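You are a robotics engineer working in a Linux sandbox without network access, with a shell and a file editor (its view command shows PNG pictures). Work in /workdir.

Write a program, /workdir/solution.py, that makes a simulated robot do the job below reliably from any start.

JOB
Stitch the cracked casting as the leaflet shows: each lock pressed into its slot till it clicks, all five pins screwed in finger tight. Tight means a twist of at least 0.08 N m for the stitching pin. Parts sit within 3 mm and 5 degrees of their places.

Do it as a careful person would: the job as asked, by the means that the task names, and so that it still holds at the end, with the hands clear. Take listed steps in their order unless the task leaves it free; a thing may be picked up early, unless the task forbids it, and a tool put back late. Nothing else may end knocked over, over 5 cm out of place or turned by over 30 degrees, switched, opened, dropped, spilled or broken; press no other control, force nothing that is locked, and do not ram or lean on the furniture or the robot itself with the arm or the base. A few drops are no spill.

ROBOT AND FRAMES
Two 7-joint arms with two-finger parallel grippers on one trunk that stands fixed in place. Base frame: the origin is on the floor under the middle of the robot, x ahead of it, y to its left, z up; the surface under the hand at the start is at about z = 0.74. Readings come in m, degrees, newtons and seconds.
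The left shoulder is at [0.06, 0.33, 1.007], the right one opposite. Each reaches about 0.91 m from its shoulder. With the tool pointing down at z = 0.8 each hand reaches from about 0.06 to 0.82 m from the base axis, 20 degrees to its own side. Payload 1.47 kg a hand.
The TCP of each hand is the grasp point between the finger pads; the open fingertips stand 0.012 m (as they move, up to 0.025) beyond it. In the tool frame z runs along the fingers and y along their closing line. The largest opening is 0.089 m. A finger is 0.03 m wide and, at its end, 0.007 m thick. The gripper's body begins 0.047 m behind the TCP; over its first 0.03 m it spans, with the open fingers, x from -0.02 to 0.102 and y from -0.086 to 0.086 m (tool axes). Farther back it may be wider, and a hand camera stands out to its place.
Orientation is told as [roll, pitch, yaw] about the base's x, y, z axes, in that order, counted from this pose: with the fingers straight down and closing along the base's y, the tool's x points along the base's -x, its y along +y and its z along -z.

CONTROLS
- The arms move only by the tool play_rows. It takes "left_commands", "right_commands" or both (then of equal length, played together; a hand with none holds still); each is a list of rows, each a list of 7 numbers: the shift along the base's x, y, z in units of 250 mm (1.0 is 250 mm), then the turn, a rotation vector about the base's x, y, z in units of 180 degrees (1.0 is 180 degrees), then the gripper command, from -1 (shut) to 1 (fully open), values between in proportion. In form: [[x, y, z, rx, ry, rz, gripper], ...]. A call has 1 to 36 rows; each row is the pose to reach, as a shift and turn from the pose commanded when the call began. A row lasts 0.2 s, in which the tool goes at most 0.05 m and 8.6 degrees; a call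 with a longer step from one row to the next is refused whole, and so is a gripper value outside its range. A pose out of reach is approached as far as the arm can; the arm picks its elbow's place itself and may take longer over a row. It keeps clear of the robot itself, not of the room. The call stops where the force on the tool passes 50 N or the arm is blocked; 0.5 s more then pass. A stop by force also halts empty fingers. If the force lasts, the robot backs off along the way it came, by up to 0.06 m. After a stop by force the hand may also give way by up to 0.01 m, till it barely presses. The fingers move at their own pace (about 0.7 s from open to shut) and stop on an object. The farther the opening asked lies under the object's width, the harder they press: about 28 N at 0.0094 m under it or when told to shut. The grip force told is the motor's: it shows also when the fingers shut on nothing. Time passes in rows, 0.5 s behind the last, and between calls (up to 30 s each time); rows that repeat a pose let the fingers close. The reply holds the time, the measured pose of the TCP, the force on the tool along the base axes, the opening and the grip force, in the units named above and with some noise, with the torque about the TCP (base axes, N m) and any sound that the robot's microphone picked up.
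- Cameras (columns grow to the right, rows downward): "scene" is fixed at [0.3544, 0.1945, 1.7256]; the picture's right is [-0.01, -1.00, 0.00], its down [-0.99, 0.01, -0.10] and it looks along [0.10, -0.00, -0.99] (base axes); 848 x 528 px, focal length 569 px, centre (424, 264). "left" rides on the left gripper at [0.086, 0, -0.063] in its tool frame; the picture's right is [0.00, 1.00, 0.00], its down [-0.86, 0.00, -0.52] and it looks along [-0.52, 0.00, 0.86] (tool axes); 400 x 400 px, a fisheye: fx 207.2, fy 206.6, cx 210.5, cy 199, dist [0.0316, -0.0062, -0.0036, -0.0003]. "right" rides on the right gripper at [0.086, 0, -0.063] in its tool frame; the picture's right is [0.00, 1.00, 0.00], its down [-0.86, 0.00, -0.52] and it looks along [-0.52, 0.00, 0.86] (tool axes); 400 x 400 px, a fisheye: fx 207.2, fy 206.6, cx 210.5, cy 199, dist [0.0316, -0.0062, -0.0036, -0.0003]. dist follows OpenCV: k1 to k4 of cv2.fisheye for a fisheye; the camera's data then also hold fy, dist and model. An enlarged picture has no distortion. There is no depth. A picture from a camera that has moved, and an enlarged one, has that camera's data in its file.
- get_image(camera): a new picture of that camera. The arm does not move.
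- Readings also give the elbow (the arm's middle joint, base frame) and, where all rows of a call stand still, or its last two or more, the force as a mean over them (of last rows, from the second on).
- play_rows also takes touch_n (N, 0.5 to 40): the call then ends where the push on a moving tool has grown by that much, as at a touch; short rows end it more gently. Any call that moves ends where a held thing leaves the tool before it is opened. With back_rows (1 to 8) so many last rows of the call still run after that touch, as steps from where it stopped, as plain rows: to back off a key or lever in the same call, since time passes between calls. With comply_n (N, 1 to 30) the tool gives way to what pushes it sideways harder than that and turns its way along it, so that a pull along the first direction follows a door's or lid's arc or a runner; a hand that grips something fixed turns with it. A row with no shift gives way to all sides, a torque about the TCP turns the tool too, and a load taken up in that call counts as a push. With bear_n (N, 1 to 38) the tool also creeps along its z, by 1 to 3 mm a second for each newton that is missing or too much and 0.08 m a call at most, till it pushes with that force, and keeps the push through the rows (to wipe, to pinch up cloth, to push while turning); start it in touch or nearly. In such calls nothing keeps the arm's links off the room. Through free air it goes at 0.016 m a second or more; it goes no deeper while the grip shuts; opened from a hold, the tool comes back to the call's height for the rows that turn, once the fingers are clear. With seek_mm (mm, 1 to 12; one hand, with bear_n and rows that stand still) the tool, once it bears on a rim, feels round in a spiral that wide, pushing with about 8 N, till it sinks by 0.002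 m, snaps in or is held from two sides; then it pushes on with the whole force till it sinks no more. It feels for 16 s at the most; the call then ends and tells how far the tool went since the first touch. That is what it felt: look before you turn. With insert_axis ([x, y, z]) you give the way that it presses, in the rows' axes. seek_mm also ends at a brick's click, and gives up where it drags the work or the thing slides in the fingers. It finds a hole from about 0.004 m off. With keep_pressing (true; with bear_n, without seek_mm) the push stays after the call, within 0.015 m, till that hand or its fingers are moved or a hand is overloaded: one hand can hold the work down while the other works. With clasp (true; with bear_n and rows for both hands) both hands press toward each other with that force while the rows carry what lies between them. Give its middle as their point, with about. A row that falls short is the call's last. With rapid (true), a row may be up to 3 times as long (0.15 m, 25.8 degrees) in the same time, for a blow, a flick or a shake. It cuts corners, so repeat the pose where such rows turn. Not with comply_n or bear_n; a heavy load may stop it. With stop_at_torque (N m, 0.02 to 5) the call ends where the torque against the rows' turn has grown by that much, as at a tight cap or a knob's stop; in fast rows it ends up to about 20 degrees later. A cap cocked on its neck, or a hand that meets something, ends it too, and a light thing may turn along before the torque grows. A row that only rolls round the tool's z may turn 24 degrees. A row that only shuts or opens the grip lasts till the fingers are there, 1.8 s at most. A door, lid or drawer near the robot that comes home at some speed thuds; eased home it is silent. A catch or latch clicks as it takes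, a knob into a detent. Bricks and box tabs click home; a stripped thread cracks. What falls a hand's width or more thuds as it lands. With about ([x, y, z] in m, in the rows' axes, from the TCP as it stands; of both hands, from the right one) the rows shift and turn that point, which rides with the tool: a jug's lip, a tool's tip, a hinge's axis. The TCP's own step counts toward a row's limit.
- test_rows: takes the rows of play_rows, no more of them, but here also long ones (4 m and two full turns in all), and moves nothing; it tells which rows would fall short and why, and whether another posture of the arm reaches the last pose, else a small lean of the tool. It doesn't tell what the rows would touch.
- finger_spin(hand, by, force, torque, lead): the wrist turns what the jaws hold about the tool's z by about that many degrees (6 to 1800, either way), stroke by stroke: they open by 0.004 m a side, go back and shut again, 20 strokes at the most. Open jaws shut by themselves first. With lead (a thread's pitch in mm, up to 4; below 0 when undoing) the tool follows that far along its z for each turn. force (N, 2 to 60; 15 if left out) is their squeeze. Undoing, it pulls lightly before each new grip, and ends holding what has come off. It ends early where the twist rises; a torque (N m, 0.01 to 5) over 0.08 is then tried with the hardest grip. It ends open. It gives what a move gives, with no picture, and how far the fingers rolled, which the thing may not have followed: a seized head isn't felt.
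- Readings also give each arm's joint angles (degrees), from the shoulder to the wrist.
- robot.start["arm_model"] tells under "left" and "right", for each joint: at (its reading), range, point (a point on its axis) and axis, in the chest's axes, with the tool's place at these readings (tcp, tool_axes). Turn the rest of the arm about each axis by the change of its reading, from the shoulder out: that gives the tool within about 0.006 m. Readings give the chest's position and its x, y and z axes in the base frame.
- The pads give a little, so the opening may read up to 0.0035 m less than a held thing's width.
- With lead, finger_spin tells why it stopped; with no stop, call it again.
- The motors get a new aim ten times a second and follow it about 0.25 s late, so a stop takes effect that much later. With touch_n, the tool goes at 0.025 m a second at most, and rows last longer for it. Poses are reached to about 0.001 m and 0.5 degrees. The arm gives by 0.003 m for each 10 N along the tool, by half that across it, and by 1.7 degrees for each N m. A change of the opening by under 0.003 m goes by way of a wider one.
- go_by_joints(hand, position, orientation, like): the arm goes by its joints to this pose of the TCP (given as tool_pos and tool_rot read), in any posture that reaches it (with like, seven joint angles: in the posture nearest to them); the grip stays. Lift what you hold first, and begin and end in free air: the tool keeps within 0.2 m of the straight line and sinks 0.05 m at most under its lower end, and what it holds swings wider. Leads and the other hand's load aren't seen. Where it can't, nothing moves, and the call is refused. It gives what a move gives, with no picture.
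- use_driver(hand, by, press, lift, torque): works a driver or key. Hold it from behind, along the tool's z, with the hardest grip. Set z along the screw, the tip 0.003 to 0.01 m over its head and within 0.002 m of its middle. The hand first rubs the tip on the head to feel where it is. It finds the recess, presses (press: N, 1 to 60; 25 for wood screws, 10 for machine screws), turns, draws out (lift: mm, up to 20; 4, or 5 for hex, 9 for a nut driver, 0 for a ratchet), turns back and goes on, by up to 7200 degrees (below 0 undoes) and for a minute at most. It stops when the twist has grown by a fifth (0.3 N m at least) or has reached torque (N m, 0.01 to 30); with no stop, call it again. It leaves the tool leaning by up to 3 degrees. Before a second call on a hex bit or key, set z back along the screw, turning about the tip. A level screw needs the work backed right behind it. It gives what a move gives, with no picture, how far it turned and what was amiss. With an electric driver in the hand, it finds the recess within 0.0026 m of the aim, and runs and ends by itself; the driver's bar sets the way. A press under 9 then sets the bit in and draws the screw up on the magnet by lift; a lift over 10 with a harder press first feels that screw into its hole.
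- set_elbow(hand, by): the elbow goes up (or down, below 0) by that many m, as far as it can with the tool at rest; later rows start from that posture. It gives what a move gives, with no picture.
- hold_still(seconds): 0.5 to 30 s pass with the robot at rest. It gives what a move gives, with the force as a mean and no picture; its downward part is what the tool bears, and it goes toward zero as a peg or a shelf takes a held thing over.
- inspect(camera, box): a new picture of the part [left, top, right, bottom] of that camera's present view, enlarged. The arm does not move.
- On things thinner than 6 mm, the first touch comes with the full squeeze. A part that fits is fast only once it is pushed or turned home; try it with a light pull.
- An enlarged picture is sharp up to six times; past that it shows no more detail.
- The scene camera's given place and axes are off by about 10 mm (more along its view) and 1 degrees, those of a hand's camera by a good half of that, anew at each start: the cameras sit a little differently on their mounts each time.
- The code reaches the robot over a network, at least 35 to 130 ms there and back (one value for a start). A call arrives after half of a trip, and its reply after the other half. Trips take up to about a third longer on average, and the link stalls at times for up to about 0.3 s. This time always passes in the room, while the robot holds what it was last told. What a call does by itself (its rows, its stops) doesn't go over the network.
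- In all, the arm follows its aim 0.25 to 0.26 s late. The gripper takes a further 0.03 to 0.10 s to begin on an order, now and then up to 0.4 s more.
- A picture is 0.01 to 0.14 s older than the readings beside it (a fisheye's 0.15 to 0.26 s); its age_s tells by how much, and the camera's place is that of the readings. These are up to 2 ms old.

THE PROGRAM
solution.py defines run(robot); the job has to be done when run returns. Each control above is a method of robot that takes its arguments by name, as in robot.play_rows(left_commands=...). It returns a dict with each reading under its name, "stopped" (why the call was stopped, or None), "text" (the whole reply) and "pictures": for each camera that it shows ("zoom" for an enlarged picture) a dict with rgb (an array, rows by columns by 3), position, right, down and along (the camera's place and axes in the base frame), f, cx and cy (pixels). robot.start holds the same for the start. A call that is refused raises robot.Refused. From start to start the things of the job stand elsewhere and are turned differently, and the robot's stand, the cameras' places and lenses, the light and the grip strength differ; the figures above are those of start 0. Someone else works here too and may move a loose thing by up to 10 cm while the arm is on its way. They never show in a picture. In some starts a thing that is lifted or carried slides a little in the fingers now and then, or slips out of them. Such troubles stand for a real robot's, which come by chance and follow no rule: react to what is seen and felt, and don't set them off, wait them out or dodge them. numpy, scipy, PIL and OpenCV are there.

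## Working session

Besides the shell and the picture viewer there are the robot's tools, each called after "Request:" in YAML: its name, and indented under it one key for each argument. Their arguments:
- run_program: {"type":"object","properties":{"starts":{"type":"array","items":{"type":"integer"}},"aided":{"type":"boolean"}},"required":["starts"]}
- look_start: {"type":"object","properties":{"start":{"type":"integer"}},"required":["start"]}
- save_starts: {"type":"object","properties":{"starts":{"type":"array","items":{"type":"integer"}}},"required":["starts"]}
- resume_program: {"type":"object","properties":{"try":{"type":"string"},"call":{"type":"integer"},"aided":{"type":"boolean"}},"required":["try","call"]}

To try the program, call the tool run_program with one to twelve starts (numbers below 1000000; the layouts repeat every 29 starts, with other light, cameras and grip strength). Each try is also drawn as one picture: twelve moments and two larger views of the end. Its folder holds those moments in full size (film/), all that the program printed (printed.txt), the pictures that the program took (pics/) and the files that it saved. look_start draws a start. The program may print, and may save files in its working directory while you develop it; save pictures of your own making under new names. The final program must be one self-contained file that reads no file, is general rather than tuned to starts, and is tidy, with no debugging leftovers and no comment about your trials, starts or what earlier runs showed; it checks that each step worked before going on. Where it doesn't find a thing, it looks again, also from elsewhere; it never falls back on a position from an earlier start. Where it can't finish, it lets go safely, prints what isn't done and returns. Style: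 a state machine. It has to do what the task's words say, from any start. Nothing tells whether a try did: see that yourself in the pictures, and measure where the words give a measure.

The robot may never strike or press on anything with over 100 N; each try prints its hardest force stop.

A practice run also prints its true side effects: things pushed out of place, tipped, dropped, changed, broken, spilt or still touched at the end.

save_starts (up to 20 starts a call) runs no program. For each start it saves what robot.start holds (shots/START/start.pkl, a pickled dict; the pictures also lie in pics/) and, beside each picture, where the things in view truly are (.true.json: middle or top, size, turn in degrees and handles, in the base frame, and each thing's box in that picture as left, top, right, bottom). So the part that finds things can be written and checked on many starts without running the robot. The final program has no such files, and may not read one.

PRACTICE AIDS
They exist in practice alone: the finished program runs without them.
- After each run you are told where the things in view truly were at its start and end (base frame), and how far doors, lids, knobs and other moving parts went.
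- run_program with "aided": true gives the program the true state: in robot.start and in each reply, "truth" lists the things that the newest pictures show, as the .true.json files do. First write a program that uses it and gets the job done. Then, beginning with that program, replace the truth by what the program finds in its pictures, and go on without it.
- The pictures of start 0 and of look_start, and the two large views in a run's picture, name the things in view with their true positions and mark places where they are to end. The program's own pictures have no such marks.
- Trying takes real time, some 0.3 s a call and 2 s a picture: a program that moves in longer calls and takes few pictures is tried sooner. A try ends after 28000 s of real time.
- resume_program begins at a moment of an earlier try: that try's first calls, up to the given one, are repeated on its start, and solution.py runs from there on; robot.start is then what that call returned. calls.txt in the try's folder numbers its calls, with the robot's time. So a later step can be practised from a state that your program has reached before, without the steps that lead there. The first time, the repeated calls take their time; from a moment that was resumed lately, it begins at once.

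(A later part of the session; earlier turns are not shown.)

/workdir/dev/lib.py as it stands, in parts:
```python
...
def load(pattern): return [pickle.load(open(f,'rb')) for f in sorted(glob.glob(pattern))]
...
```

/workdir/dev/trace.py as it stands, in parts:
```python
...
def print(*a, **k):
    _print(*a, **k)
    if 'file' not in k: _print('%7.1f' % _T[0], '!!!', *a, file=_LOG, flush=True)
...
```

View /workdir/runs/021_start75/film.png

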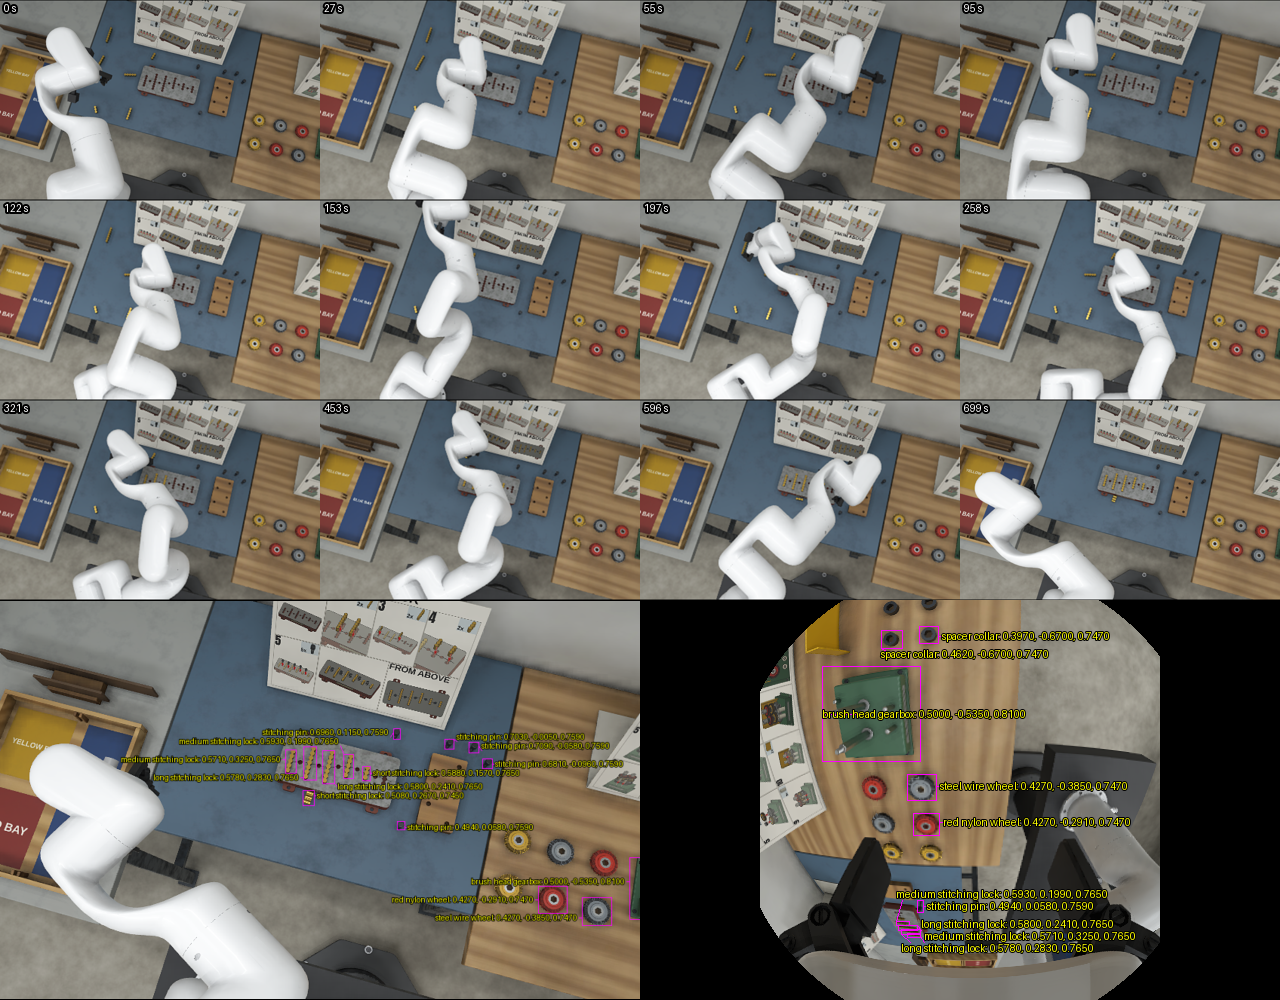

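```bash
cd /workdir && ls runs/021_start75 runs/021_start75/pics | head -150 && tail -170 runs/021_start75/calls.txt | cut -c1-200
```

```text
runs/021_start75:
calls.txt
film
film.png
pics
printed.txt
solution.py

runs/021_start75/pics:
000_left.json
000_left.png
000_right.json
000_right.png
000_scene.json
000_scene.png
008_left.json
008_left.png
014_left.json
014_left.png
020_zoom.json
020_zoom.png
025_zoom.json
025_zoom.png
030_zoom.json
030_zoom.png
036_zoom.json
036_zoom.png
042_zoom.json
042_zoom.png
046_zoom.json
046_zoom.png
052_left.json
052_left.png
053_zoom.json
053_zoom.png
055_zoom.json
055_zoom.png
056_zoom.json
056_zoom.png
057_zoom.json
057_zoom.png
058_zoom.json
058_zoom.png
059_zoom.json
059_zoom.png
060_zoom.json
060_zoom.png
066_left.json
066_left.png
067_zoom.json
067_zoom.png
069_zoom.json
069_zoom.png
075_left.json
075_left.png
076_zoom.json
076_zoom.png
078_zoom.json
078_zoom.png
079_zoom.json
079_zoom.png
084_zoom.json
084_zoom.png
094_zoom.json
094_zoom.png
114_zoom.json
114_zoom.png
120_zoom.json
120_zoom.png
134_left.json
134_left.png
135_zoom.json
135_zoom.png
141_zoom.json
141_zoom.png
147_zoom.json
147_zoom.png
148_zoom.json
148_zoom.png
161_zoom.json
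161_zoom.png
171_left.json
171_left.png
172_zoom.json
172_zoom.png
177_zoom.json
177_zoom.png
187_zoom.json
187_zoom.png
202_zoom.json
202_zoom.png
208_zoom.json
208_zoom.png
218_zoom.json
218_zoom.png
232_zoom.json
232_zoom.png
237_zoom.json
237_zoom.png
246_zoom.json
246_zoom.png
260_zoom.json
260_zoom.png
264_zoom.json
264_zoom.png
274_zoom.json
274_zoom.png
286_zoom.json
286_zoom.png
290_zoom.json
290_zoom.png
302_left.json
302_left.png
303_zoom.json
303_zoom.png
304_zoom.json
304_zoom.png
305_zoom.json
305_zoom.png
311_zoom.json
311_zoom.png
315_zoom.json
315_zoom.png
316_zoom.json
316_zoom.png
329_zoom.json
329_zoom.png
337_left.json
337_left.png
338_zoom.json
338_zoom.png
344_zoom.json
344_zoom.png
360_zoom.json
360_zoom.png
371_zoom.json
371_zoom.png
380_left.json
380_left.png
381_zoom.json
381_zoom.png
387_zoom.json
387_zoom.png
398_left.json
398_left.png
399_zoom.json
399_zoom.png
405_zoom.json
405_zoom.png
406_zoom.json
216 332.3 s play_rows
217 341.5 s play_rows
218 342.5 s play_rows
219 343.3 s play_rows
220 344.5 s play_rows
221 348.6 s play_rows
222 350.0 s play_rows
223 351.1 s hold_still
224 352.1 s hold_still
225 352.2 s inspect
226 354.4 s test_rows
227 356.8 s play_rows
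228 357.8 s hold_still
229 357.9 s inspect
230 362.9 s play_rows
231 363.9 s play_rows
232 365.1 s play_rows
233 366.5 s play_rows
234 366.6 s test_rows
235 369.3 s play_rows
236 370.3 s hold_still
237 371.4 s hold_still
238 371.5 s inspect
239 373.1 s play_rows
240 373.9 s play_rows
241 374.6 s play_rows
242 377.1 s play_rows
243 378.0 s play_rows
244 378.8 s play_rows
245 380.0 s play_rows
246 383.9 s play_rows
247 385.3 s play_rows
248 386.4 s hold_still
249 386.5 s inspect
250 388.5 s test_rows
251 390.9 s play_rows
252 391.9 s hold_still
253 392.0 s inspect
254 398.7 s play_rows
255 399.5 s play_rows
256 400.3 s play_rows
257 401.5 s play_rows
258 402.9 s play_rows
259 403.9 s play_rows
260 404.1 s test_rows
261 407.5 s play_rows
262 408.5 s hold_still
263 409.6 s hold_still
264 409.7 s get_image
265 410.1 s inspect
266 411.9 s inspect
267 413.7 s inspect
268 424.2 s test_rows
269 427.6 s play_rows
270 428.7 s hold_still
271 429.8 s hold_still
272 429.8 s inspect
273 430.7 s test_rows
274 432.4 s play_rows
275 433.5 s hold_still
276 433.6 s inspect
277 435.5 s inspect
278 443.7 s test_rows
279 444.7 s play_rows
280 448.8 s play_rows
281 449.6 s play_rows
282 450.4 s play_rows
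283 451.4 s play_rows
284 452.8 s play_rows
285 455.2 s test_rows
286 459.8 s play_rows
287 460.8 s hold_still
288 461.9 s hold_still
289 462.0 s inspect
290 465.3 s play_rows
291 467.0 s play_rows
292 468.0 s play_rows
293 469.4 s play_rows
294 469.6 s test_rows
295 471.6 s play_rows
296 472.6 s hold_still
297 472.7 s get_image
298 473.1 s inspect
299 488.2 s test_rows
300 492.2 s play_rows
301 493.3 s hold_still
302 494.4 s hold_still
303 494.5 s inspect
304 495.3 s test_rows
305 495.4 s test_rows
306 495.5 s test_rows
307 495.6 s test_rows
308 495.8 s test_rows
309 495.9 s test_rows
310 496.9 s play_rows
311 497.9 s play_rows
312 498.7 s play_rows
313 501.4 s go_by_joints
314 502.5 s hold_still
315 502.6 s test_rows
316 506.0 s play_rows
317 507.1 s hold_still
318 508.2 s hold_still
319 508.2 s inspect
320 519.0 s test_rows
321 520.0 s play_rows
322 523.3 s play_rows
323 524.1 s play_rows
324 525.3 s play_rows
325 526.7 s play_rows
326 528.2 s test_rows
327 531.6 s play_rows
328 532.7 s hold_still
329 532.8 s inspect
330 535.2 s play_rows
331 537.4 s play_rows
332 538.4 s play_rows
333 539.8 s play_rows
334 539.9 s test_rows
335 542.7 s play_rows
336 543.8 s hold_still
337 544.9 s hold_still
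338 545.0 s get_image
339 545.4 s inspect
340 547.6 s test_rows
341 550.8 s play_rows
342 551.9 s hold_still
343 552.9 s hold_still
344 553.0 s inspect
345 557.9 s play_rows
346 558.7 s play_rows
347 559.7 s play_rows
348 561.2 s play_rows
349 561.4 s test_rows
350 563.7 s play_rows
351 564.8 s play_rows
352 565.0 s test_rows
353 569.0 s play_rows
354 570.0 s hold_still
355 570.1 s get_image
356 570.5 s inspect
357 596.1 s test_rows
358 600.3 s play_rows
359 601.4 s hold_still
360 602.5 s hold_still
361 602.5 s inspect
362 603.6 s inspect
363 629.1 s play_rows
364 630.3 s play_rows
365 631.7 s play_rows
366 637.3 s test_rows
367 639.0 s play_rows
368 640.5 s play_rows
369 640.6 s test_rows
370 643.4 s play_rows
371 644.5 s hold_still
372 644.6 s get_image
373 645.0 s inspect
374 655.7 s test_rows
375 661.1 s play_rows
376 662.2 s hold_still
377 662.3 s get_image
378 662.8 s inspect
379 674.7 s test_rows
380 676.2 s play_rows
381 677.5 s hold_still
382 677.5 s get_image
383 680.3 s inspect
384 693.0 s test_rows
385 699.4 s play_rows
```

```bash
cd /workdir && ls runs/021_start75/pics | tail -24; cat dev/lib.py; ls dev; cat dev/build.py; cat dev/reg.py | head -80
```

```text
381_zoom.json
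381_zoom.png
387_zoom.json
387_zoom.png
398_left.json
398_left.png
399_zoom.json
399_zoom.png
405_zoom.json
405_zoom.png
406_zoom.json
406_zoom.png
417_left.json
417_left.png
418_zoom.json
418_zoom.png
422_left.json
422_left.png
424_zoom.json
424_zoom.png
428_left.json
428_left.png
429_zoom.json
429_zoom.png
import glob,pickle,sys,os,time
SRC='/workdir/src/'
exec(''.join(open(f).read() for f in sorted(glob.glob(SRC+'[a-z]_*.py'))))
np.set_printoptions(precision=4,suppress=True,linewidth=200)
def toolpose(read,h): return pose(read[h+'_tool_pos'],Rotation.from_euler('xyz',read[h+'_tool_rot'],degrees=True).as_matrix()@TOOL_DOWN)
def load(pattern): return [pickle.load(open(f,'rb')) for f in sorted(glob.glob(pattern))]
def save(name,ims,cols=4,scale=1):
    ims=[cv2.resize(np.ascontiguousarray(i if i.ndim==3 else np.dstack([i]*3)).astype(np.uint8),None,fx=scale,fy=scale,interpolation=cv2.INTER_AREA if scale<1 else cv2.INTER_CUBIC) for i in ims]
    h=max(i.shape[0] for i in ims);w=max(i.shape[1] for i in ims);W=np.zeros((h*((len(ims)+cols-1)//cols),w*min(cols,len(ims)),3),np.uint8)
    for k,i in enumerate(ims): W[(k//cols)*h:(k//cols)*h+i.shape[0],(k%cols)*w:(k%cols)*w+i.shape[1]]=i
    cv2.imwrite('/workdir/v/'+name+'.png',W[...,::-1])
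def draw(view,items,z=1,text=None,mask=True):
    im=cv2.resize(np.array(view.picture['rgb']),None,fx=z,fy=z,interpolation=cv2.INTER_CUBIC)
    if mask:
        c,_=cv2.findContours(cv2.resize(view.layer('clear').astype(np.uint8),None,fx=z,fy=z),cv2.RETR_LIST,cv2.CHAIN_APPROX_NONE); cv2.drawContours(im,c,-1,(0,160,255),1)
    for P in items:
        for u in view.project(P) if len(P) else []:
            u=((u+.5)*z-.5).round().astype(int)
            if 0<=u[0]<im.shape[1] and 0<=u[1]<im.shape[0]: im[u[1],u[0]]=(0,255,0)
    if text: cv2.putText(im,text,(3,14),0,0.45,(255,255,0),1)
    return im
def getview(run,n):
    d=pickle.load(open(glob.glob('/workdir/runs/%s/v%03d.pkl'%(run,n))[0],'rb')); pic=d['pic']; pic['rgb']=cv2.imdecode(pic['rgb'],1)
    lens=Lens.__new__(Lens); lens.__dict__.update(d['lens']); v=View(pic,lens,d['tool'],d['opening']); v.d=d; return v
def fs(F): return '(%.4f %.4f %.4f|%s)' % (*F[:3, 3], ' '.join('%.1f' % v for v in Rotation.from_matrix(F[:3, :3]).as_euler('xyz', degrees=True)))
def ss(r): return None if r is None else '%s %s like %.2f sup %.2f' % (r.shape.name, fs(r.frame), r.likeness, r.support)
def getbench(run,pattern):
    d=pickle.load(open(sorted(glob.glob('/workdir/runs/%s/b%s*.pkl'%(run,pattern)))[0],'rb')); b=Bench(); shapes={s.name:s for s in (PIN,*LOCKS.values())}
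    b.casting,b.leaflet=d['casting'],d['leaflet']; b.mat=d['mat'] and Box(*d['mat']); b.rack=d['rack'] and Box(*d['rack'])
    b.loose=[Sighting(shapes[n],f,1,1,1) for n,f in d['loose']]; b.filled={SEATS[i] for i in d['filled']}; b.done={SEATS[i] for i in d['done']}; return b
def over(v,r,z=1,text=None): return draw(v,[] if r is None else [apply(r.frame,silhouette(v,r.shape,r.frame).points)],z,text,mask=False)
brief.py
build.py
cal.pk
cal0.pk
cal0.py
cal1.py
e1.py
e2.py
e3.py
e4.py
e5.py
e50.py
e51.py
e52.py
e53.py
e54.py
e55.py
e56.py
e57.py
e58.py
e59.py
e6.py
e60.py
e7.py
edit.py
flips.py
ins.py
lib.py
lint.py
m1.py
mkx.py
mont.py
reg.py
seeks.py
show.py
slides.py
t1.py
t10.py
t11.py
t12.py
t13.py
t14.py
t15.py
t16.py
t17.py
t18.py
t19.py
t2.py
t20.py
t21.py
t22.py
t23.py
t24.py
t25.py
t26.py
t27.py
t28.py
t29.py
t3.py
t30.py
t31.py
t32.py
t33.py
t34.py
t35.py
t36.py
t4.py
t5.py
t6.py
t6b.py
t7.py
t8.py
t9.py
tally.py
trace.py
x1.py
x2.py
x3.py
xlib.py
xlib2.py
"""python3 dev/build.py [final | key=value ... | +extra.py]"""
import sys,glob
src=''.join(open(f).read() for f in sorted(glob.glob('/workdir/src/[a-z]_*.py')))
if sys.argv[1:]!=['final']:
    opt=dict(a.split('=',1) for a in sys.argv[1:] if not a.startswith('+'))
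    src+=open('/workdir/dev/trace.py').read().replace('OPTIONS',repr(opt))
    for a in sys.argv[1:]:
        if a.startswith('+'): src+='\n'+open('/workdir/dev/'+a[1:]).read()
compile(src,'solution.py','exec'); open('/workdir/solution.py','w').write(src); print(len(src.splitlines()),'lines')
"""regression of bench.sight on traced zoom views: python3 reg.py RUNGLOB [colour] [-v]"""
from lib import *
import re
stats=Counter(); ims=[]
for d in sorted(glob.glob('/workdir/runs/'+sys.argv[1])):
    run=d.split('/')[-1]; L=open(d+'/log.txt').read().split('\n'); snaps=sorted(int(f.split('/')[-1][1:5]) for f in glob.glob(d+'/b*.pkl')); seen=Counter()
    for i,l in enumerate(L):
        m=re.search(r'look (\d+) call (\d+) \[',l)
        if not m or 'locate (' not in L[i+1]: continue
        v=getview(run,int(m[1])); p=v.d['point']; T=[t for t in v.d['truth'] if 'stitching' in t['name']]
        later=[s for s in snaps if s>=int(m[2])]; earlier=[s for s in snaps if s<=int(m[2])]
        b=getbench(run,'%04d'%earlier[-1])
        if b.mat.half[1]<0.33 or b.rack is None: b2=getbench(run,'%04d'%later[0]); b.mat,b.rack,b.leaflet=b2.mat,b2.rack,b2.leaflet
        b.loose=[q for q in b.loose if np.linalg.norm(q.middle-p)>0.02]
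        t=min(T,key=lambda t:np.linalg.norm((t['centre']-p)[:2])) if T else None
        if t and np.linalg.norm((t['centre']-p)[:2])>0.02: t=None
        colour='gold' if 'lock' in L[i+1].split('(')[1] else 'steel'
        if len(sys.argv)>2 and sys.argv[2] not in (colour,'all'): continue
        key=(tuple(p.round(2)),tuple(v.tool[:3,3].round(2))); seen[key]+=1
        if seen[key]>2: continue
        if t and ('pin' in t['name'])!=(colour=='steel'): t=None
        if t and t['tilt']<5 and 0.764<t['centre'][2]<0.772 and b.platforms()[0].spans(np.array(t['centre'])): continue
        r=b.sight(colour,[v],p,0.022 if v.d['state']=='search' else 0.016)
        if t is None: k="none ok" if r is None or not r.sure else "FALSE"
        elif r is None or not r.sure: k="MISS"
        else:
            e=1000*(r.middle-t['centre']); tilt=angle_between(r.frame[:3,2],UP)
            k='ok' if np.linalg.norm(e)<3 and abs(tilt-t['tilt'])<12 else 'WRONG'
        stats[colour,'tilt' if t and t['tilt']>5 else '',k]+=1
        if k.isupper() or ('-v' in sys.argv and t and t['tilt']>5):
            print(run,m[1],v.d['state'],k,ss(r),t and (t['centre'],t['tilt']))
            if k.isupper(): ims.append(over(v,r,1,run[4:]+' '+m[1]+' '+k))
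print(sorted(stats.items()))
if ims: save('a',ims[:12],4,0.7)
```

```bash
cd /workdir && python3 - <<'E'
import cv2,numpy as np
names=['286_zoom','302_left','304_zoom','311_zoom','329_zoom','344_zoom','360_zoom','371_zoom','381_zoom','387_zoom','398_left','399_zoom','405_zoom','406_zoom','418_zoom','424_zoom']
ims=[]
for n in names:
    im=cv2.imread(f'runs/021_start75/pics/{n}.png'); im=cv2.resize(im,(380,380),interpolation=cv2.INTER_AREA); cv2.putText(im,n,(3,16),0,0.6,(0,255,255),2); ims.append(im)
cv2.imwrite('v/a.png',np.vstack([np.hstack(ims[i:i+4]) for i in range(0,16,4)]))
E
cat dev/trace.py
```

```text
# ======================= development tracing (not part of the final file)
import pickle as _pk, time as _tm, traceback as _tb
_LOG = open('log.txt', 'w'); _T = [0.0]; _N = [0]; _OPT = dict(OPTIONS)
def _p(*a):
    print('%7.1f' % _T[0], *a, file=_LOG, flush=True)
def _f(F): return '(%.4f %.4f %.4f|%s)' % (*F[:3, 3], ' '.join('%.1f' % v for v in Rotation.from_matrix(F[:3, :3]).as_euler('xyz', degrees=True)))
def _s(r): return None if r is None else '%s %s like %.2f sup %.2f' % (r.shape.name, _f(r.frame), r.likeness, r.support)
_print = print
def print(*a, **k):
    _print(*a, **k)
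    if 'file' not in k: _print('%7.1f' % _T[0], '!!!', *a, file=_LOG, flush=True)
_call = Hand.call; _TRUTH = [None]
def _tcall(self, control, **kw):
    r = _call(self, control, **kw); _T[0] = r.get('t', _T[0]); _N[0] += 1; s = self.side
    if r.get('truth'): _TRUTH[0] = r['truth']
    extra = [l[:160] for l in r['text'].split('\n') if l and not l.startswith(('left_', 'right_', 'chest', 't:', 'left joints', 'right joints'))]
    if control in ('get_image', 'inspect'): return r
    if control == 'test_rows':
        if 'every row' not in r['text']: _p('   test', extra)
        return r
    n = len(kw.get(s + '_commands', []))
    _p('  ', _N[0], s[0], control[:5], n or '', {k: v for k, v in kw.items() if not k.endswith('commands') and k != 'hand' and k != 'seconds'} or '', r[s + '_tool_pos'], r[s + '_tool_rot'], 'w', r[s + '_grip_width'], 'F', r[s + '_wrist_force'], 'Mz', r[s + '_moment'][2], 'j7 %.0f/%.0f' % (self.roll, self.roll_at(self.tool)), extra or '')
    return r
Hand.call = _tcall
_look = Hand.look; _V = [0]
def _tlook(self, point=None, radius=0.0):
    v = _look(self, point, radius); _V[0] += 1; v.n = _V[0]
    pic = dict(v.picture); pic['rgb'] = cv2.imencode('.png', np.ascontiguousarray(pic['rgb']))[1]
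    _pk.dump(dict(pic=pic, tool=v.tool, opening=v.opening, lens=dict(self.lens.__dict__), point=point, side=self.side, truth=_TRUTH[0], state=_STATE[0], t=_T[0]), open('v%03d.pkl' % v.n, 'wb'))
    _p('   look', v.n, 'call', _N[0], None if point is None else np.round(point, 3))
    return v
Hand.look = _tlook
def _near(r):
    if r is None or not _TRUTH[0]: return ''
    c = [t for t in _TRUTH[0] if 'stitching' in t['name']]
    if not c: return ''
    t = min(c, key=lambda t: np.linalg.norm(t['centre'] - r.middle))
    return 'TRUE %s err %s yaw %s tilt %s' % (t['name'][:6], np.round(1000 * (r.middle - t['centre']), 1), t['yaw'], t['tilt'])
def _wrap(name, show):
    g = globals()[name]
    def w(*a, **k):
        t = _tm.process_time(); r = g(*a, **k); _p('   ' + name, show(r, a), '%.1fs' % (_tm.process_time() - t)); return r
    globals()[name] = w
_wrap('locate', lambda r, a: (_s(r), _near(r)))
_wrap('locate_held', lambda r, a: (_s(r), 'moved', np.round(1000 * (r.frame - a[1])[:3, 3] @ a[2].tool[:3, :3], 1).tolist(), np.round(turn_between(a[1], r.frame) @ a[2].tool[:3, :3], 1).tolist(), _near(r)))
def _stepm(lock, view):
    F = lock.topped(UP).frame; red = cv2.GaussianBlur(np.float32(view.picture['rgb'][..., 2]), (0, 0), 0.6); size = 2 * round(0.0007 * view.scale(F[:3, 3])) + 1
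    lines = cv2.morphologyEx(red, cv2.MORPH_BLACKHAT, cv2.getStructuringElement(cv2.MORPH_ELLIPSE, (size, size))); rim = lock.shape.top_rim
    px = view.project(apply(F, rim[:, None, :3] - np.arange(0.0004, 0.0015, 0.0001)[:, None] * rim[:, None, 3:]))
    return 'stepm %.3f' % np.percentile((view.sample(lines * view.layer('clear'), px) / (np.median(view.sample(red, px)) + 1)).max(1), 80)
_wrap('right_way_up', lambda r, a: (_s(r), _stepm(*a)))
_wrap('locate_seated', lambda r, a: (_s(r), _near(r)))
_wrap('match_casting_near', lambda r, a: round(r[0], 2))
_wrap('refit_casting', lambda r, a: None if r is None else (np.round(1000 * (r - a[1])[:3, 3], 2).tolist(), round(turn_between(a[1], r)[2], 2)))
_wrap('calibrate', lambda r, a: None if r is None else (_f(r), _f(inverse(a[0].given) @ a[0].mount), a[0].gains))
_STATE = [None]
def _state(name):
    g = getattr(Job, name)
    def w(self):
        _STATE[0] = name; b = self.bench; t = _tm.process_time()
        _p('==', name.upper(), self.hand.side, 'call', _N[0], 'done', len(b.done))
        _pk.dump(dict(casting=b.casting, leaflet=b.leaflet, mat=b.mat and tuple(b.mat), rack=b.rack and tuple(b.rack), loose=[(p.shape.name, p.frame) for p in b.loose], filled=[SEATS.index(s) for s in b.filled], done=[SEATS.index(s) for s in b.done], lenses=[dict(h.lens.__dict__) for h in self.hands], hand=self.hand.side), open('b%04d_%s.pkl' % (_N[0], name), 'wb')) if name in ('choose', 'search', 'recover') else None
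        try: r = g(self)
        except Trouble: raise
        except Exception: _p(_tb.format_exc()); raise
        if name in ('search', 'find_casting'): _p('   map', 'casting', _f(b.casting), 'leaflet', b.leaflet is not None and _f(b.leaflet), 'rack', b.rack and _f(b.rack.frame), 'mat', b.mat and (_f(b.mat.frame), b.mat.half), 'missing', [(s.name, n) for s, n in b.missing().items()])
        if name in ('choose', 'examine') and r in (State.EXAMINE, State.PICK):
            G = self.grip; _p('   grip', G.hand.side, _s(G.part), 'cost %.1f width %.4f open %.3f pitch %.0f bank %.0f held' % (G.cost, G.width, G.opening, math.degrees(math.atan2(G.tool[2, 0], -G.tool[2, 2])), math.degrees(math.asin(G.tool[2, 1]))), np.round(1000 * G.held[:3, 3], 1), 'cpu %.1f' % (_tm.process_time() - t))
        if name in ('carry', 'align') and self.place: _p('   place', self.place.seat and self.place.seat.name, 'cost %.1f' % self.place.cost, _f(self.place.tool))
        if _OPT.get('stop') and eval(_OPT['stop'], globals(), dict(job=self, name=name, b=b)): return State.LEAVE if name != 'leave' else r
        return r
    setattr(Job, name, w)
for _st in State:
    if _st is not State.END: _state(_st.name.lower())
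```

View /workdir/v/a.png

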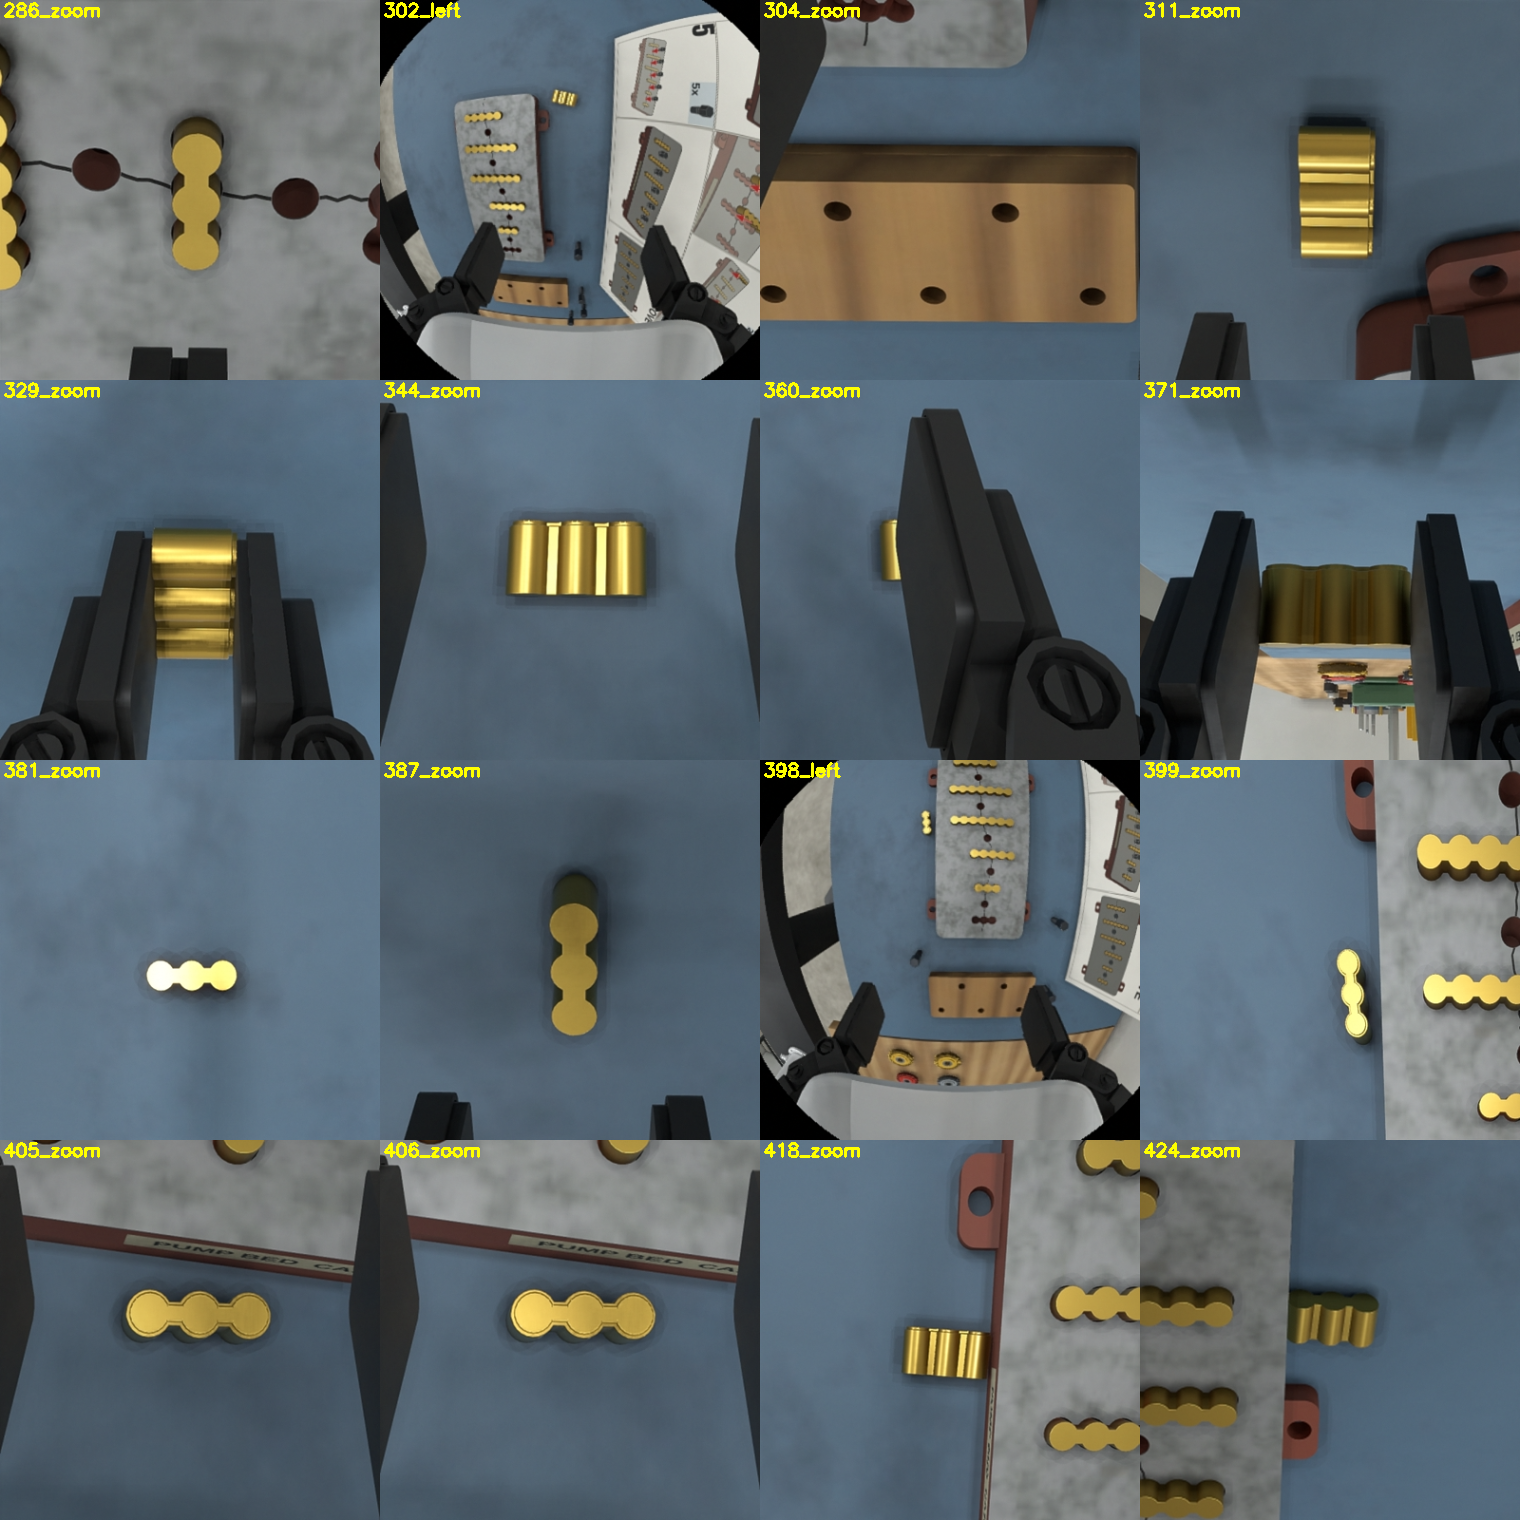

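```bash
cd /workdir && cat dev/t35.py; echo -----; cat dev/t36.py; echo -----; cat dev/edit.py; nproc; ls runs | tail -40; grep -n "LUGS_HALF\|aside" src/*.py
```

```text
from lib import *
import re
R=[]
for d in sorted(glob.glob('/workdir/runs/019*')):
    run=d.split('/')[-1]; L=open(d+'/log.txt').read().split('\n'); snaps=sorted(int(f.split('/')[-1][1:5]) for f in glob.glob(d+'/b*choose.pkl'))
    for i,l in enumerate(L):
        m=re.search(r'look (\d+) call (\d+) \[',l)
        if not m or i+2>=len(L): continue
        k=re.search(r"locate_seated \('([\w ]+ lock) .*like (\S+) sup (\S+)'",L[i+2])
        if not k: continue
        v=getview(run,int(m[1]))
        if v.d['state']!='verify': continue
        b=getbench(run,'%04d_choose'%[s for s in snaps if s>=int(m[2])-1][0])
        seat=min(SEATS,key=lambda s:np.linalg.norm(s.frame(b.casting,0)[:2,3]-v.d['point'][:2]))
        r=locate_seated(seat,b.casting,v); c=refit_casting(v,b.casting,b.filled,[(p.shape,p.frame) for p in b.loose])
        R.append([float(k[2]),r.likeness,float(k[3]),r.support,1000*(r.frame[2,3]-0.765),-1 if c is None else 1000*distance(c,b.casting)])
R=np.array(R); print(len(R)); print(np.percentile(R,[0,5,50,95,100],axis=0).round(2))
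-----
"""plans for toppled parts"""
from t12 import *
rng=np.random.default_rng(int(sys.argv[1]))
for trial in range(int(sys.argv[2])):
    s=int(rng.integers(29)); B,H=scene(s); shape=[LOCKS[7],LOCKS[5],LOCKS[3],PIN,PIN][trial%3]
    order=[LOCKS[7],LOCKS[5],LOCKS[3],PIN]; before=order[:order.index(shape)]
    B.filled={q for q in SEATS if q.shape in before}; B.done=set(B.filled); B.loose=[p for p in B.loose if p.shape not in before]
    B.forget([p for p in B.loose if p.shape is shape][0])
    while True:
        xy=B.casting[:2,3]+[rng.uniform(-.1,.1),rng.uniform(-.3,.35)]; axes=turn([0,0,rng.uniform(0,360)])@turn([[90,-90,180][trial//3%3],0,0])
        on=B.platforms()[0].spans(np.r_[xy,0],-0.02)
        level=TABLE if not on else 0.766
        f=pose([*xy,level+shape.rest_height(axes)],axes)
        if gap(apply(f,shape.skin)+UP*0.002,B.obstacles())>0.0015: break
    part=Sighting(shape,f,1,1,1); B.loose.append(part); out=[]; t0=time.time(); seats=[q for q in SEATS if q.shape is shape]
    for step in range(5):
        best=None
        for h in H:
            extra=0 if h is H[0] else 6
            g=plan_grip(B,h,part,seats,mat_rests(B,h,H[0],part),[],(best.cost if best else math.inf)-extra)
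            if g: best=g._replace(cost=g.cost+extra)
        if not best: out.append('FAIL'); break
        pl=plan_place(B,best,seats,mat_rests(B,best.hand,H[0],part)); B.forget(part)
        pp=math.degrees(math.atan2(pl.tool[2,0],-pl.tool[2,2]))
        out.append(desc(best)+'>p%.0f'%pp+(('mat' if pl.frame[2,2]>0.9 else 'LAY' if pl.frame[2,2]>-0.9 else 'UPS') if pl.seat is None else 'seat')+':%.0f'%best.cost)
        if pl.seat: break
        part=part._replace(frame=pl.frame); B.loose.append(part)
    print(s,shape.name,xy.round(2),'on casting' if on else '','top to %.0f'%heading(f[:3,2]),' '.join(out),'%.0fs'%(time.time()-t0),flush=True)
-----
def sub(f,a,b):
    f='/workdir/src/'+f if '/' not in f else f
    s=open(f).read(); assert s.count(a)==1,(f,a,s.count(a)); open(f,'w').write(s.replace(a,b))
2
018_start15
018_start18
018_start19
018_start22
019_start30
019_start32
019_start34
019_start44
019_start45
019_start47
019_start48
019_start51
019_start52
019_start53
019_start54
019_start56
020_start58
020_start60
020_start62
020_start64
020_start65
020_start66
020_start67
020_start68
020_start69
020_start70
020_start71
020_start81
021_start102
021_start110
021_start111
021_start112
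021_start72
021_start75
021_start78
021_start79
021_start84
021_start86
021_start88
021_start90
src/a_head.py:31:LUGS_HALF = (0.072, 0.105, 0.005)
src/e_parts.py:112:    aside = np.abs(xs[:, None] - lobe_places(len(shape.pieces) - 1)).min(1)
src/e_parts.py:113:    ys = np.sign(frame[2, 1]) * np.sqrt(np.maximum(LOBE_RADIUS ** 2 - aside ** 2, WEB_HALF ** 2))
src/f_bench.py:55:        behind = self.mat.spans(points, -0.02) & (points[..., 0] > self.casting[0, 3] + LUGS_HALF[0])
src/f_bench.py:94:        boxes.append(Box(self.casting @ pose([0, 0, LUGS_HALF[2] - CASTING_HEIGHT]), np.array(LUGS_HALF)))
src/h_plan.py:5:Way = namedtuple("Way", "across width line depth cost aside", defaults=[0.0])
src/h_plan.py:92:    depth is how far the fingertips go past that line's middle, which lies aside from the origin along z.
src/h_plan.py:126:    middle = apply(part.frame, UP * way.aside)
src/h_plan.py:141:    squared = pose(middle, turn(bank * turn([0, 0, yaw])[:, 0]) @ part.frame[:3, :3]) @ pose(-UP * way.aside)
```

```bash
cd /workdir && grep -h -B1 -A14 "slipped out" runs/0{17,18,19,20}*/log.txt | grep -E "slipped|locate \(" | cut -c1-210 | head -80
```

```text
  149.8 !!! PICK: the long lock has slipped out
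  154.4    locate ('long lock (0.4942 0.3650 0.7448|90.0 0.0 -8.1) like 0.96 sup 0.83', 'TRUE long s err [ 0.2  1.  -0.2] yaw -166.0 tilt 90') 0.2s
  154.4    locate ('long lock (0.4942 0.3650 0.7448|90.0 0.0 -8.1) like 0.96 sup 0.83', 'TRUE long s err [ 0.2  1.  -0.2] yaw -166.0 tilt 90') 0.3s
  289.9 !!! CARRY: the long lock has slipped out
  297.1    locate ('long lock (0.4437 0.2683 0.7449|-90.0 0.0 130.6) like 0.96 sup 0.79', 'TRUE long s err [ 0.7  0.3 -0.1] yaw -139.0 tilt 90') 0.2s
  297.1    locate ('long lock (0.4437 0.2683 0.7449|-90.0 0.0 130.6) like 0.96 sup 0.79', 'TRUE long s err [ 0.7  0.3 -0.1] yaw -139.0 tilt 90') 0.1s
  185.7 !!! CARRY: the long lock has slipped out
  198.7    locate ('long lock (0.7237 0.2722 0.7448|90.0 0.0 59.1) like 0.98 sup 0.87', '') 0.2s
  198.7    locate ('long lock (0.7237 0.2722 0.7448|90.0 0.0 59.1) like 0.98 sup 0.87', '') 0.2s
  749.2 !!! CARRY: the long lock has slipped out
  754.2    locate ('long lock (0.5794 0.3123 0.7448|90.0 0.0 117.3) like 0.94 sup 0.79', '') 0.3s
  754.2    locate ('long lock (0.5794 0.3123 0.7448|90.0 0.0 117.3) like 0.94 sup 0.79', '') 0.3s
  308.2 !!! PICK: the short lock has slipped out
  313.1    locate ('short lock (0.6743 0.2101 0.7450|90.0 0.0 26.2) like 0.96 sup 0.61', '') 0.2s
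  313.1    locate ('short lock (0.6743 0.2101 0.7450|90.0 0.0 26.2) like 0.96 sup 0.61', '') 0.1s
  344.4 !!! PICK: the short lock has slipped out
  349.0    locate ('short lock (0.6919 0.1825 0.7449|90.0 0.0 25.7) like 0.95 sup 0.78', '') 0.2s
  349.0    locate ('short lock (0.6919 0.1825 0.7449|90.0 0.0 25.7) like 0.95 sup 0.78', '') 0.2s
  241.0 !!! PICK: the short lock has slipped out
  247.6    locate ('short lock (0.6130 0.2422 0.7450|90.0 0.0 121.0) like 0.96 sup 0.69', '') 0.2s
  247.6    locate ('short lock (0.6130 0.2422 0.7450|90.0 0.0 121.0) like 0.96 sup 0.69', '') 0.2s
  329.5 !!! CARRY: the short lock has slipped out
  338.3    locate ('long lock (0.5082 -0.0578 0.7660|0.0 0.0 0.1) like 0.95 sup 0.12', '') 0.5s
  338.3    locate ('long lock (0.5082 -0.0578 0.7660|0.0 0.0 0.1) like 0.95 sup 0.12', '') 0.5s
  338.3    locate ('short lock (0.4260 0.1930 0.7449|90.0 0.0 61.2) like 0.92 sup 0.78', '') 0.2s
  338.3    locate ('short lock (0.4260 0.1930 0.7449|90.0 0.0 61.2) like 0.92 sup 0.78', '') 0.2s
  164.2 !!! CARRY: the medium lock has slipped out
  169.6    locate ('long lock (0.4721 -0.0610 0.7480|0.0 0.0 160.0) like 0.93 sup 0.17', '') 0.4s
  169.6    locate ('long lock (0.4721 -0.0610 0.7480|0.0 0.0 160.0) like 0.94 sup 0.17', '') 0.5s
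  169.6    locate ('medium lock (0.5552 0.2592 0.7481|0.0 0.0 -4.2) like 0.91 sup 0.71', '') 0.3s
  169.6    locate ('medium lock (0.5552 0.2592 0.7481|0.0 0.0 -4.2) like 0.91 sup 0.71', '') 0.3s
  201.1 !!! PICK: the medium lock has slipped out
  205.6    locate ('medium lock (0.4793 0.3088 0.7449|90.0 0.0 98.8) like 0.88 sup 0.60', '') 0.2s
  205.6    locate ('medium lock (0.4793 0.3088 0.7449|90.0 0.0 98.8) like 0.88 sup 0.60', '') 0.2s
  299.6 !!! CARRY: the medium lock has slipped out
  314.2    locate ('medium lock (0.4785 0.3077 0.7449|90.0 0.0 107.6) like 0.94 sup 0.59', '') 0.3s
  320.6 !!! CARRY: the short lock has slipped out
  326.5    locate ('long lock (0.6446 -0.2441 0.7449|90.0 0.0 176.6) like 0.99 sup 0.05', '') 0.4s
  326.5    locate ('long lock (0.6465 -0.2418 0.7480|0.0 0.0 174.8) like 0.99 sup 0.02', '') 0.3s
  326.5    locate ('short lock (0.7220 0.1732 0.7708|90.0 0.0 69.5) like 0.93 sup 0.50', '') 0.6s
  326.5    locate ('short lock (0.7221 0.1731 0.7709|90.0 0.0 69.7) like 0.93 sup 0.54', '') 0.4s
  300.7 !!! CARRY: the short lock has slipped out
  306.4    locate ('short lock (0.6831 0.3397 0.7450|90.0 0.0 78.0) like 0.94 sup 0.72', '') 0.3s
  306.4    locate ('short lock (0.6831 0.3397 0.7450|90.0 0.0 78.0) like 0.94 sup 0.72', '') 0.3s
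```

```bash
cd /workdir && cat dev/t12.py; python3 - <<'E'
import json
print(json.load(open('/workdir/runs/021_start75/pics/418_zoom.json')))
E
```

```text
from lib import *
import json
class R: pass
def scene(s):
    T={}
    for f in glob.glob(f'../shots/{s}/pics/*.true.json'):
        d=json.load(open(f)); d=d if isinstance(d,list) else d.get('things',d)
        for t in d: T[(t['name'],tuple(np.round(t.get('centre',t.get('top')),2)))]=t
    T=list(T.values()); r=R(); r.start=pickle.load(open(f'../shots/{s}/start.pkl','rb'))
    c=[t['centre'][:2] for t in T if 'casting' in t['name']]; c=c[0] if c else {5:[.632,.07],9:[.682,.12],14:[.632,.07],26:[.632,.07]}[s]
    B=Bench(); B.casting=pose([*c,0.766]); B.mat=Box(pose([c[0]+0.065,c[1]+0.022,TABLE]),np.array([0.3,0.378,0])); B.leaflet=pose([c[0]+0.1575,c[1],TABLE])
    k=[t for t in T if 'pin rack' in t['name']]; k=(k[0]['centre'],k[0]['yaw']+90) if k else ([c[0]+.01,c[1]-.235,.749],0)
    B.rack=Box(pose(k[0],turn([0,0,k[1]])),np.array(RACK_HALF))
    for t in T:
        if 'stitching lock' in t['name']:
            sh=LOCKS[{'l':7,'m':5,'s':3}[t['name'][0]]]; B.loose.append(Sighting(sh,pose(t['centre'],turn([0,0,t['yaw']-90])),1,1,1))
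        elif 'stitching pin' in t['name']: B.loose.append(Sighting(PIN,pose([*t['centre'][:2],TABLE+PIN_TIP],turn([0,0,t['yaw']-90])),1,1,1))
    return B,[Hand(r,'left'),Hand(r,'right')]
def desc(g):
    p=math.degrees(math.atan2(g.tool[2,0],-g.tool[2,2])); b=math.degrees(math.asin(g.tool[2,1]))
    return '%s%s'%(g.hand.side[0].upper(),'E' if g.width>0.02 else '')+('p%d'%round(p) if abs(p)>1 else '')+('b%d'%round(b) if abs(b)>1 else '')+('o' if abs(g.held[0,3])>0.004 else '')+('t' if g.opening-g.width<0.01 else '')
if __name__=='__main__':
  for s in map(int,sys.argv[1:]):
    B,H=scene(s); out=[]; t0=time.time(); act=H[0]
    while len(B.filled)<11:
        shape=[q for q in SEATS if q not in B.filled][0].shape; seats=[q for q in SEATS if q not in B.filled and q.shape is shape]; best=None
        for h in sorted(H,key=lambda h:h is not act):
            for p in [p for p in B.loose if p.shape is shape]:
                extra=0 if h is act else 6
                g=plan_grip(B,h,p,seats,mat_rests(B,h,H[0],p),[],(best.cost if best else math.inf)-extra)
                if g: best=g._replace(cost=g.cost+extra)
        if not best: out.append('FAIL %s'%[p.frame[:2,3]-B.casting[:2,3] for p in B.loose if p.shape is shape]); break
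        act=best.hand; pl=plan_place(B,best,seats,mat_rests(B,best.hand,H[0],best.part)); B.forget(best.part)
        out.append(desc(best)+('>mat' if pl.seat is None else '')+':%.0f'%best.cost)
        if pl.seat: B.filled.add(pl.seat); B.done.add(pl.seat)
        else: B.loose.append(best.part._replace(frame=pl.frame))
        if len(out)>20: break
    print(s,' '.join(out),'%.0fs'%(time.time()-t0),flush=True)
{'position': [0.4831, 0.2739, 1.0078], 'right': [1.0, -0.0013, 0.0039], 'down': [-0.0025, -0.9323, 0.3615], 'along': [0.0032, -0.3615, -0.9323], 'f': 720.4, 'cx': 139.8, 'cy': 487.7, 'age_s': 0.223}
```

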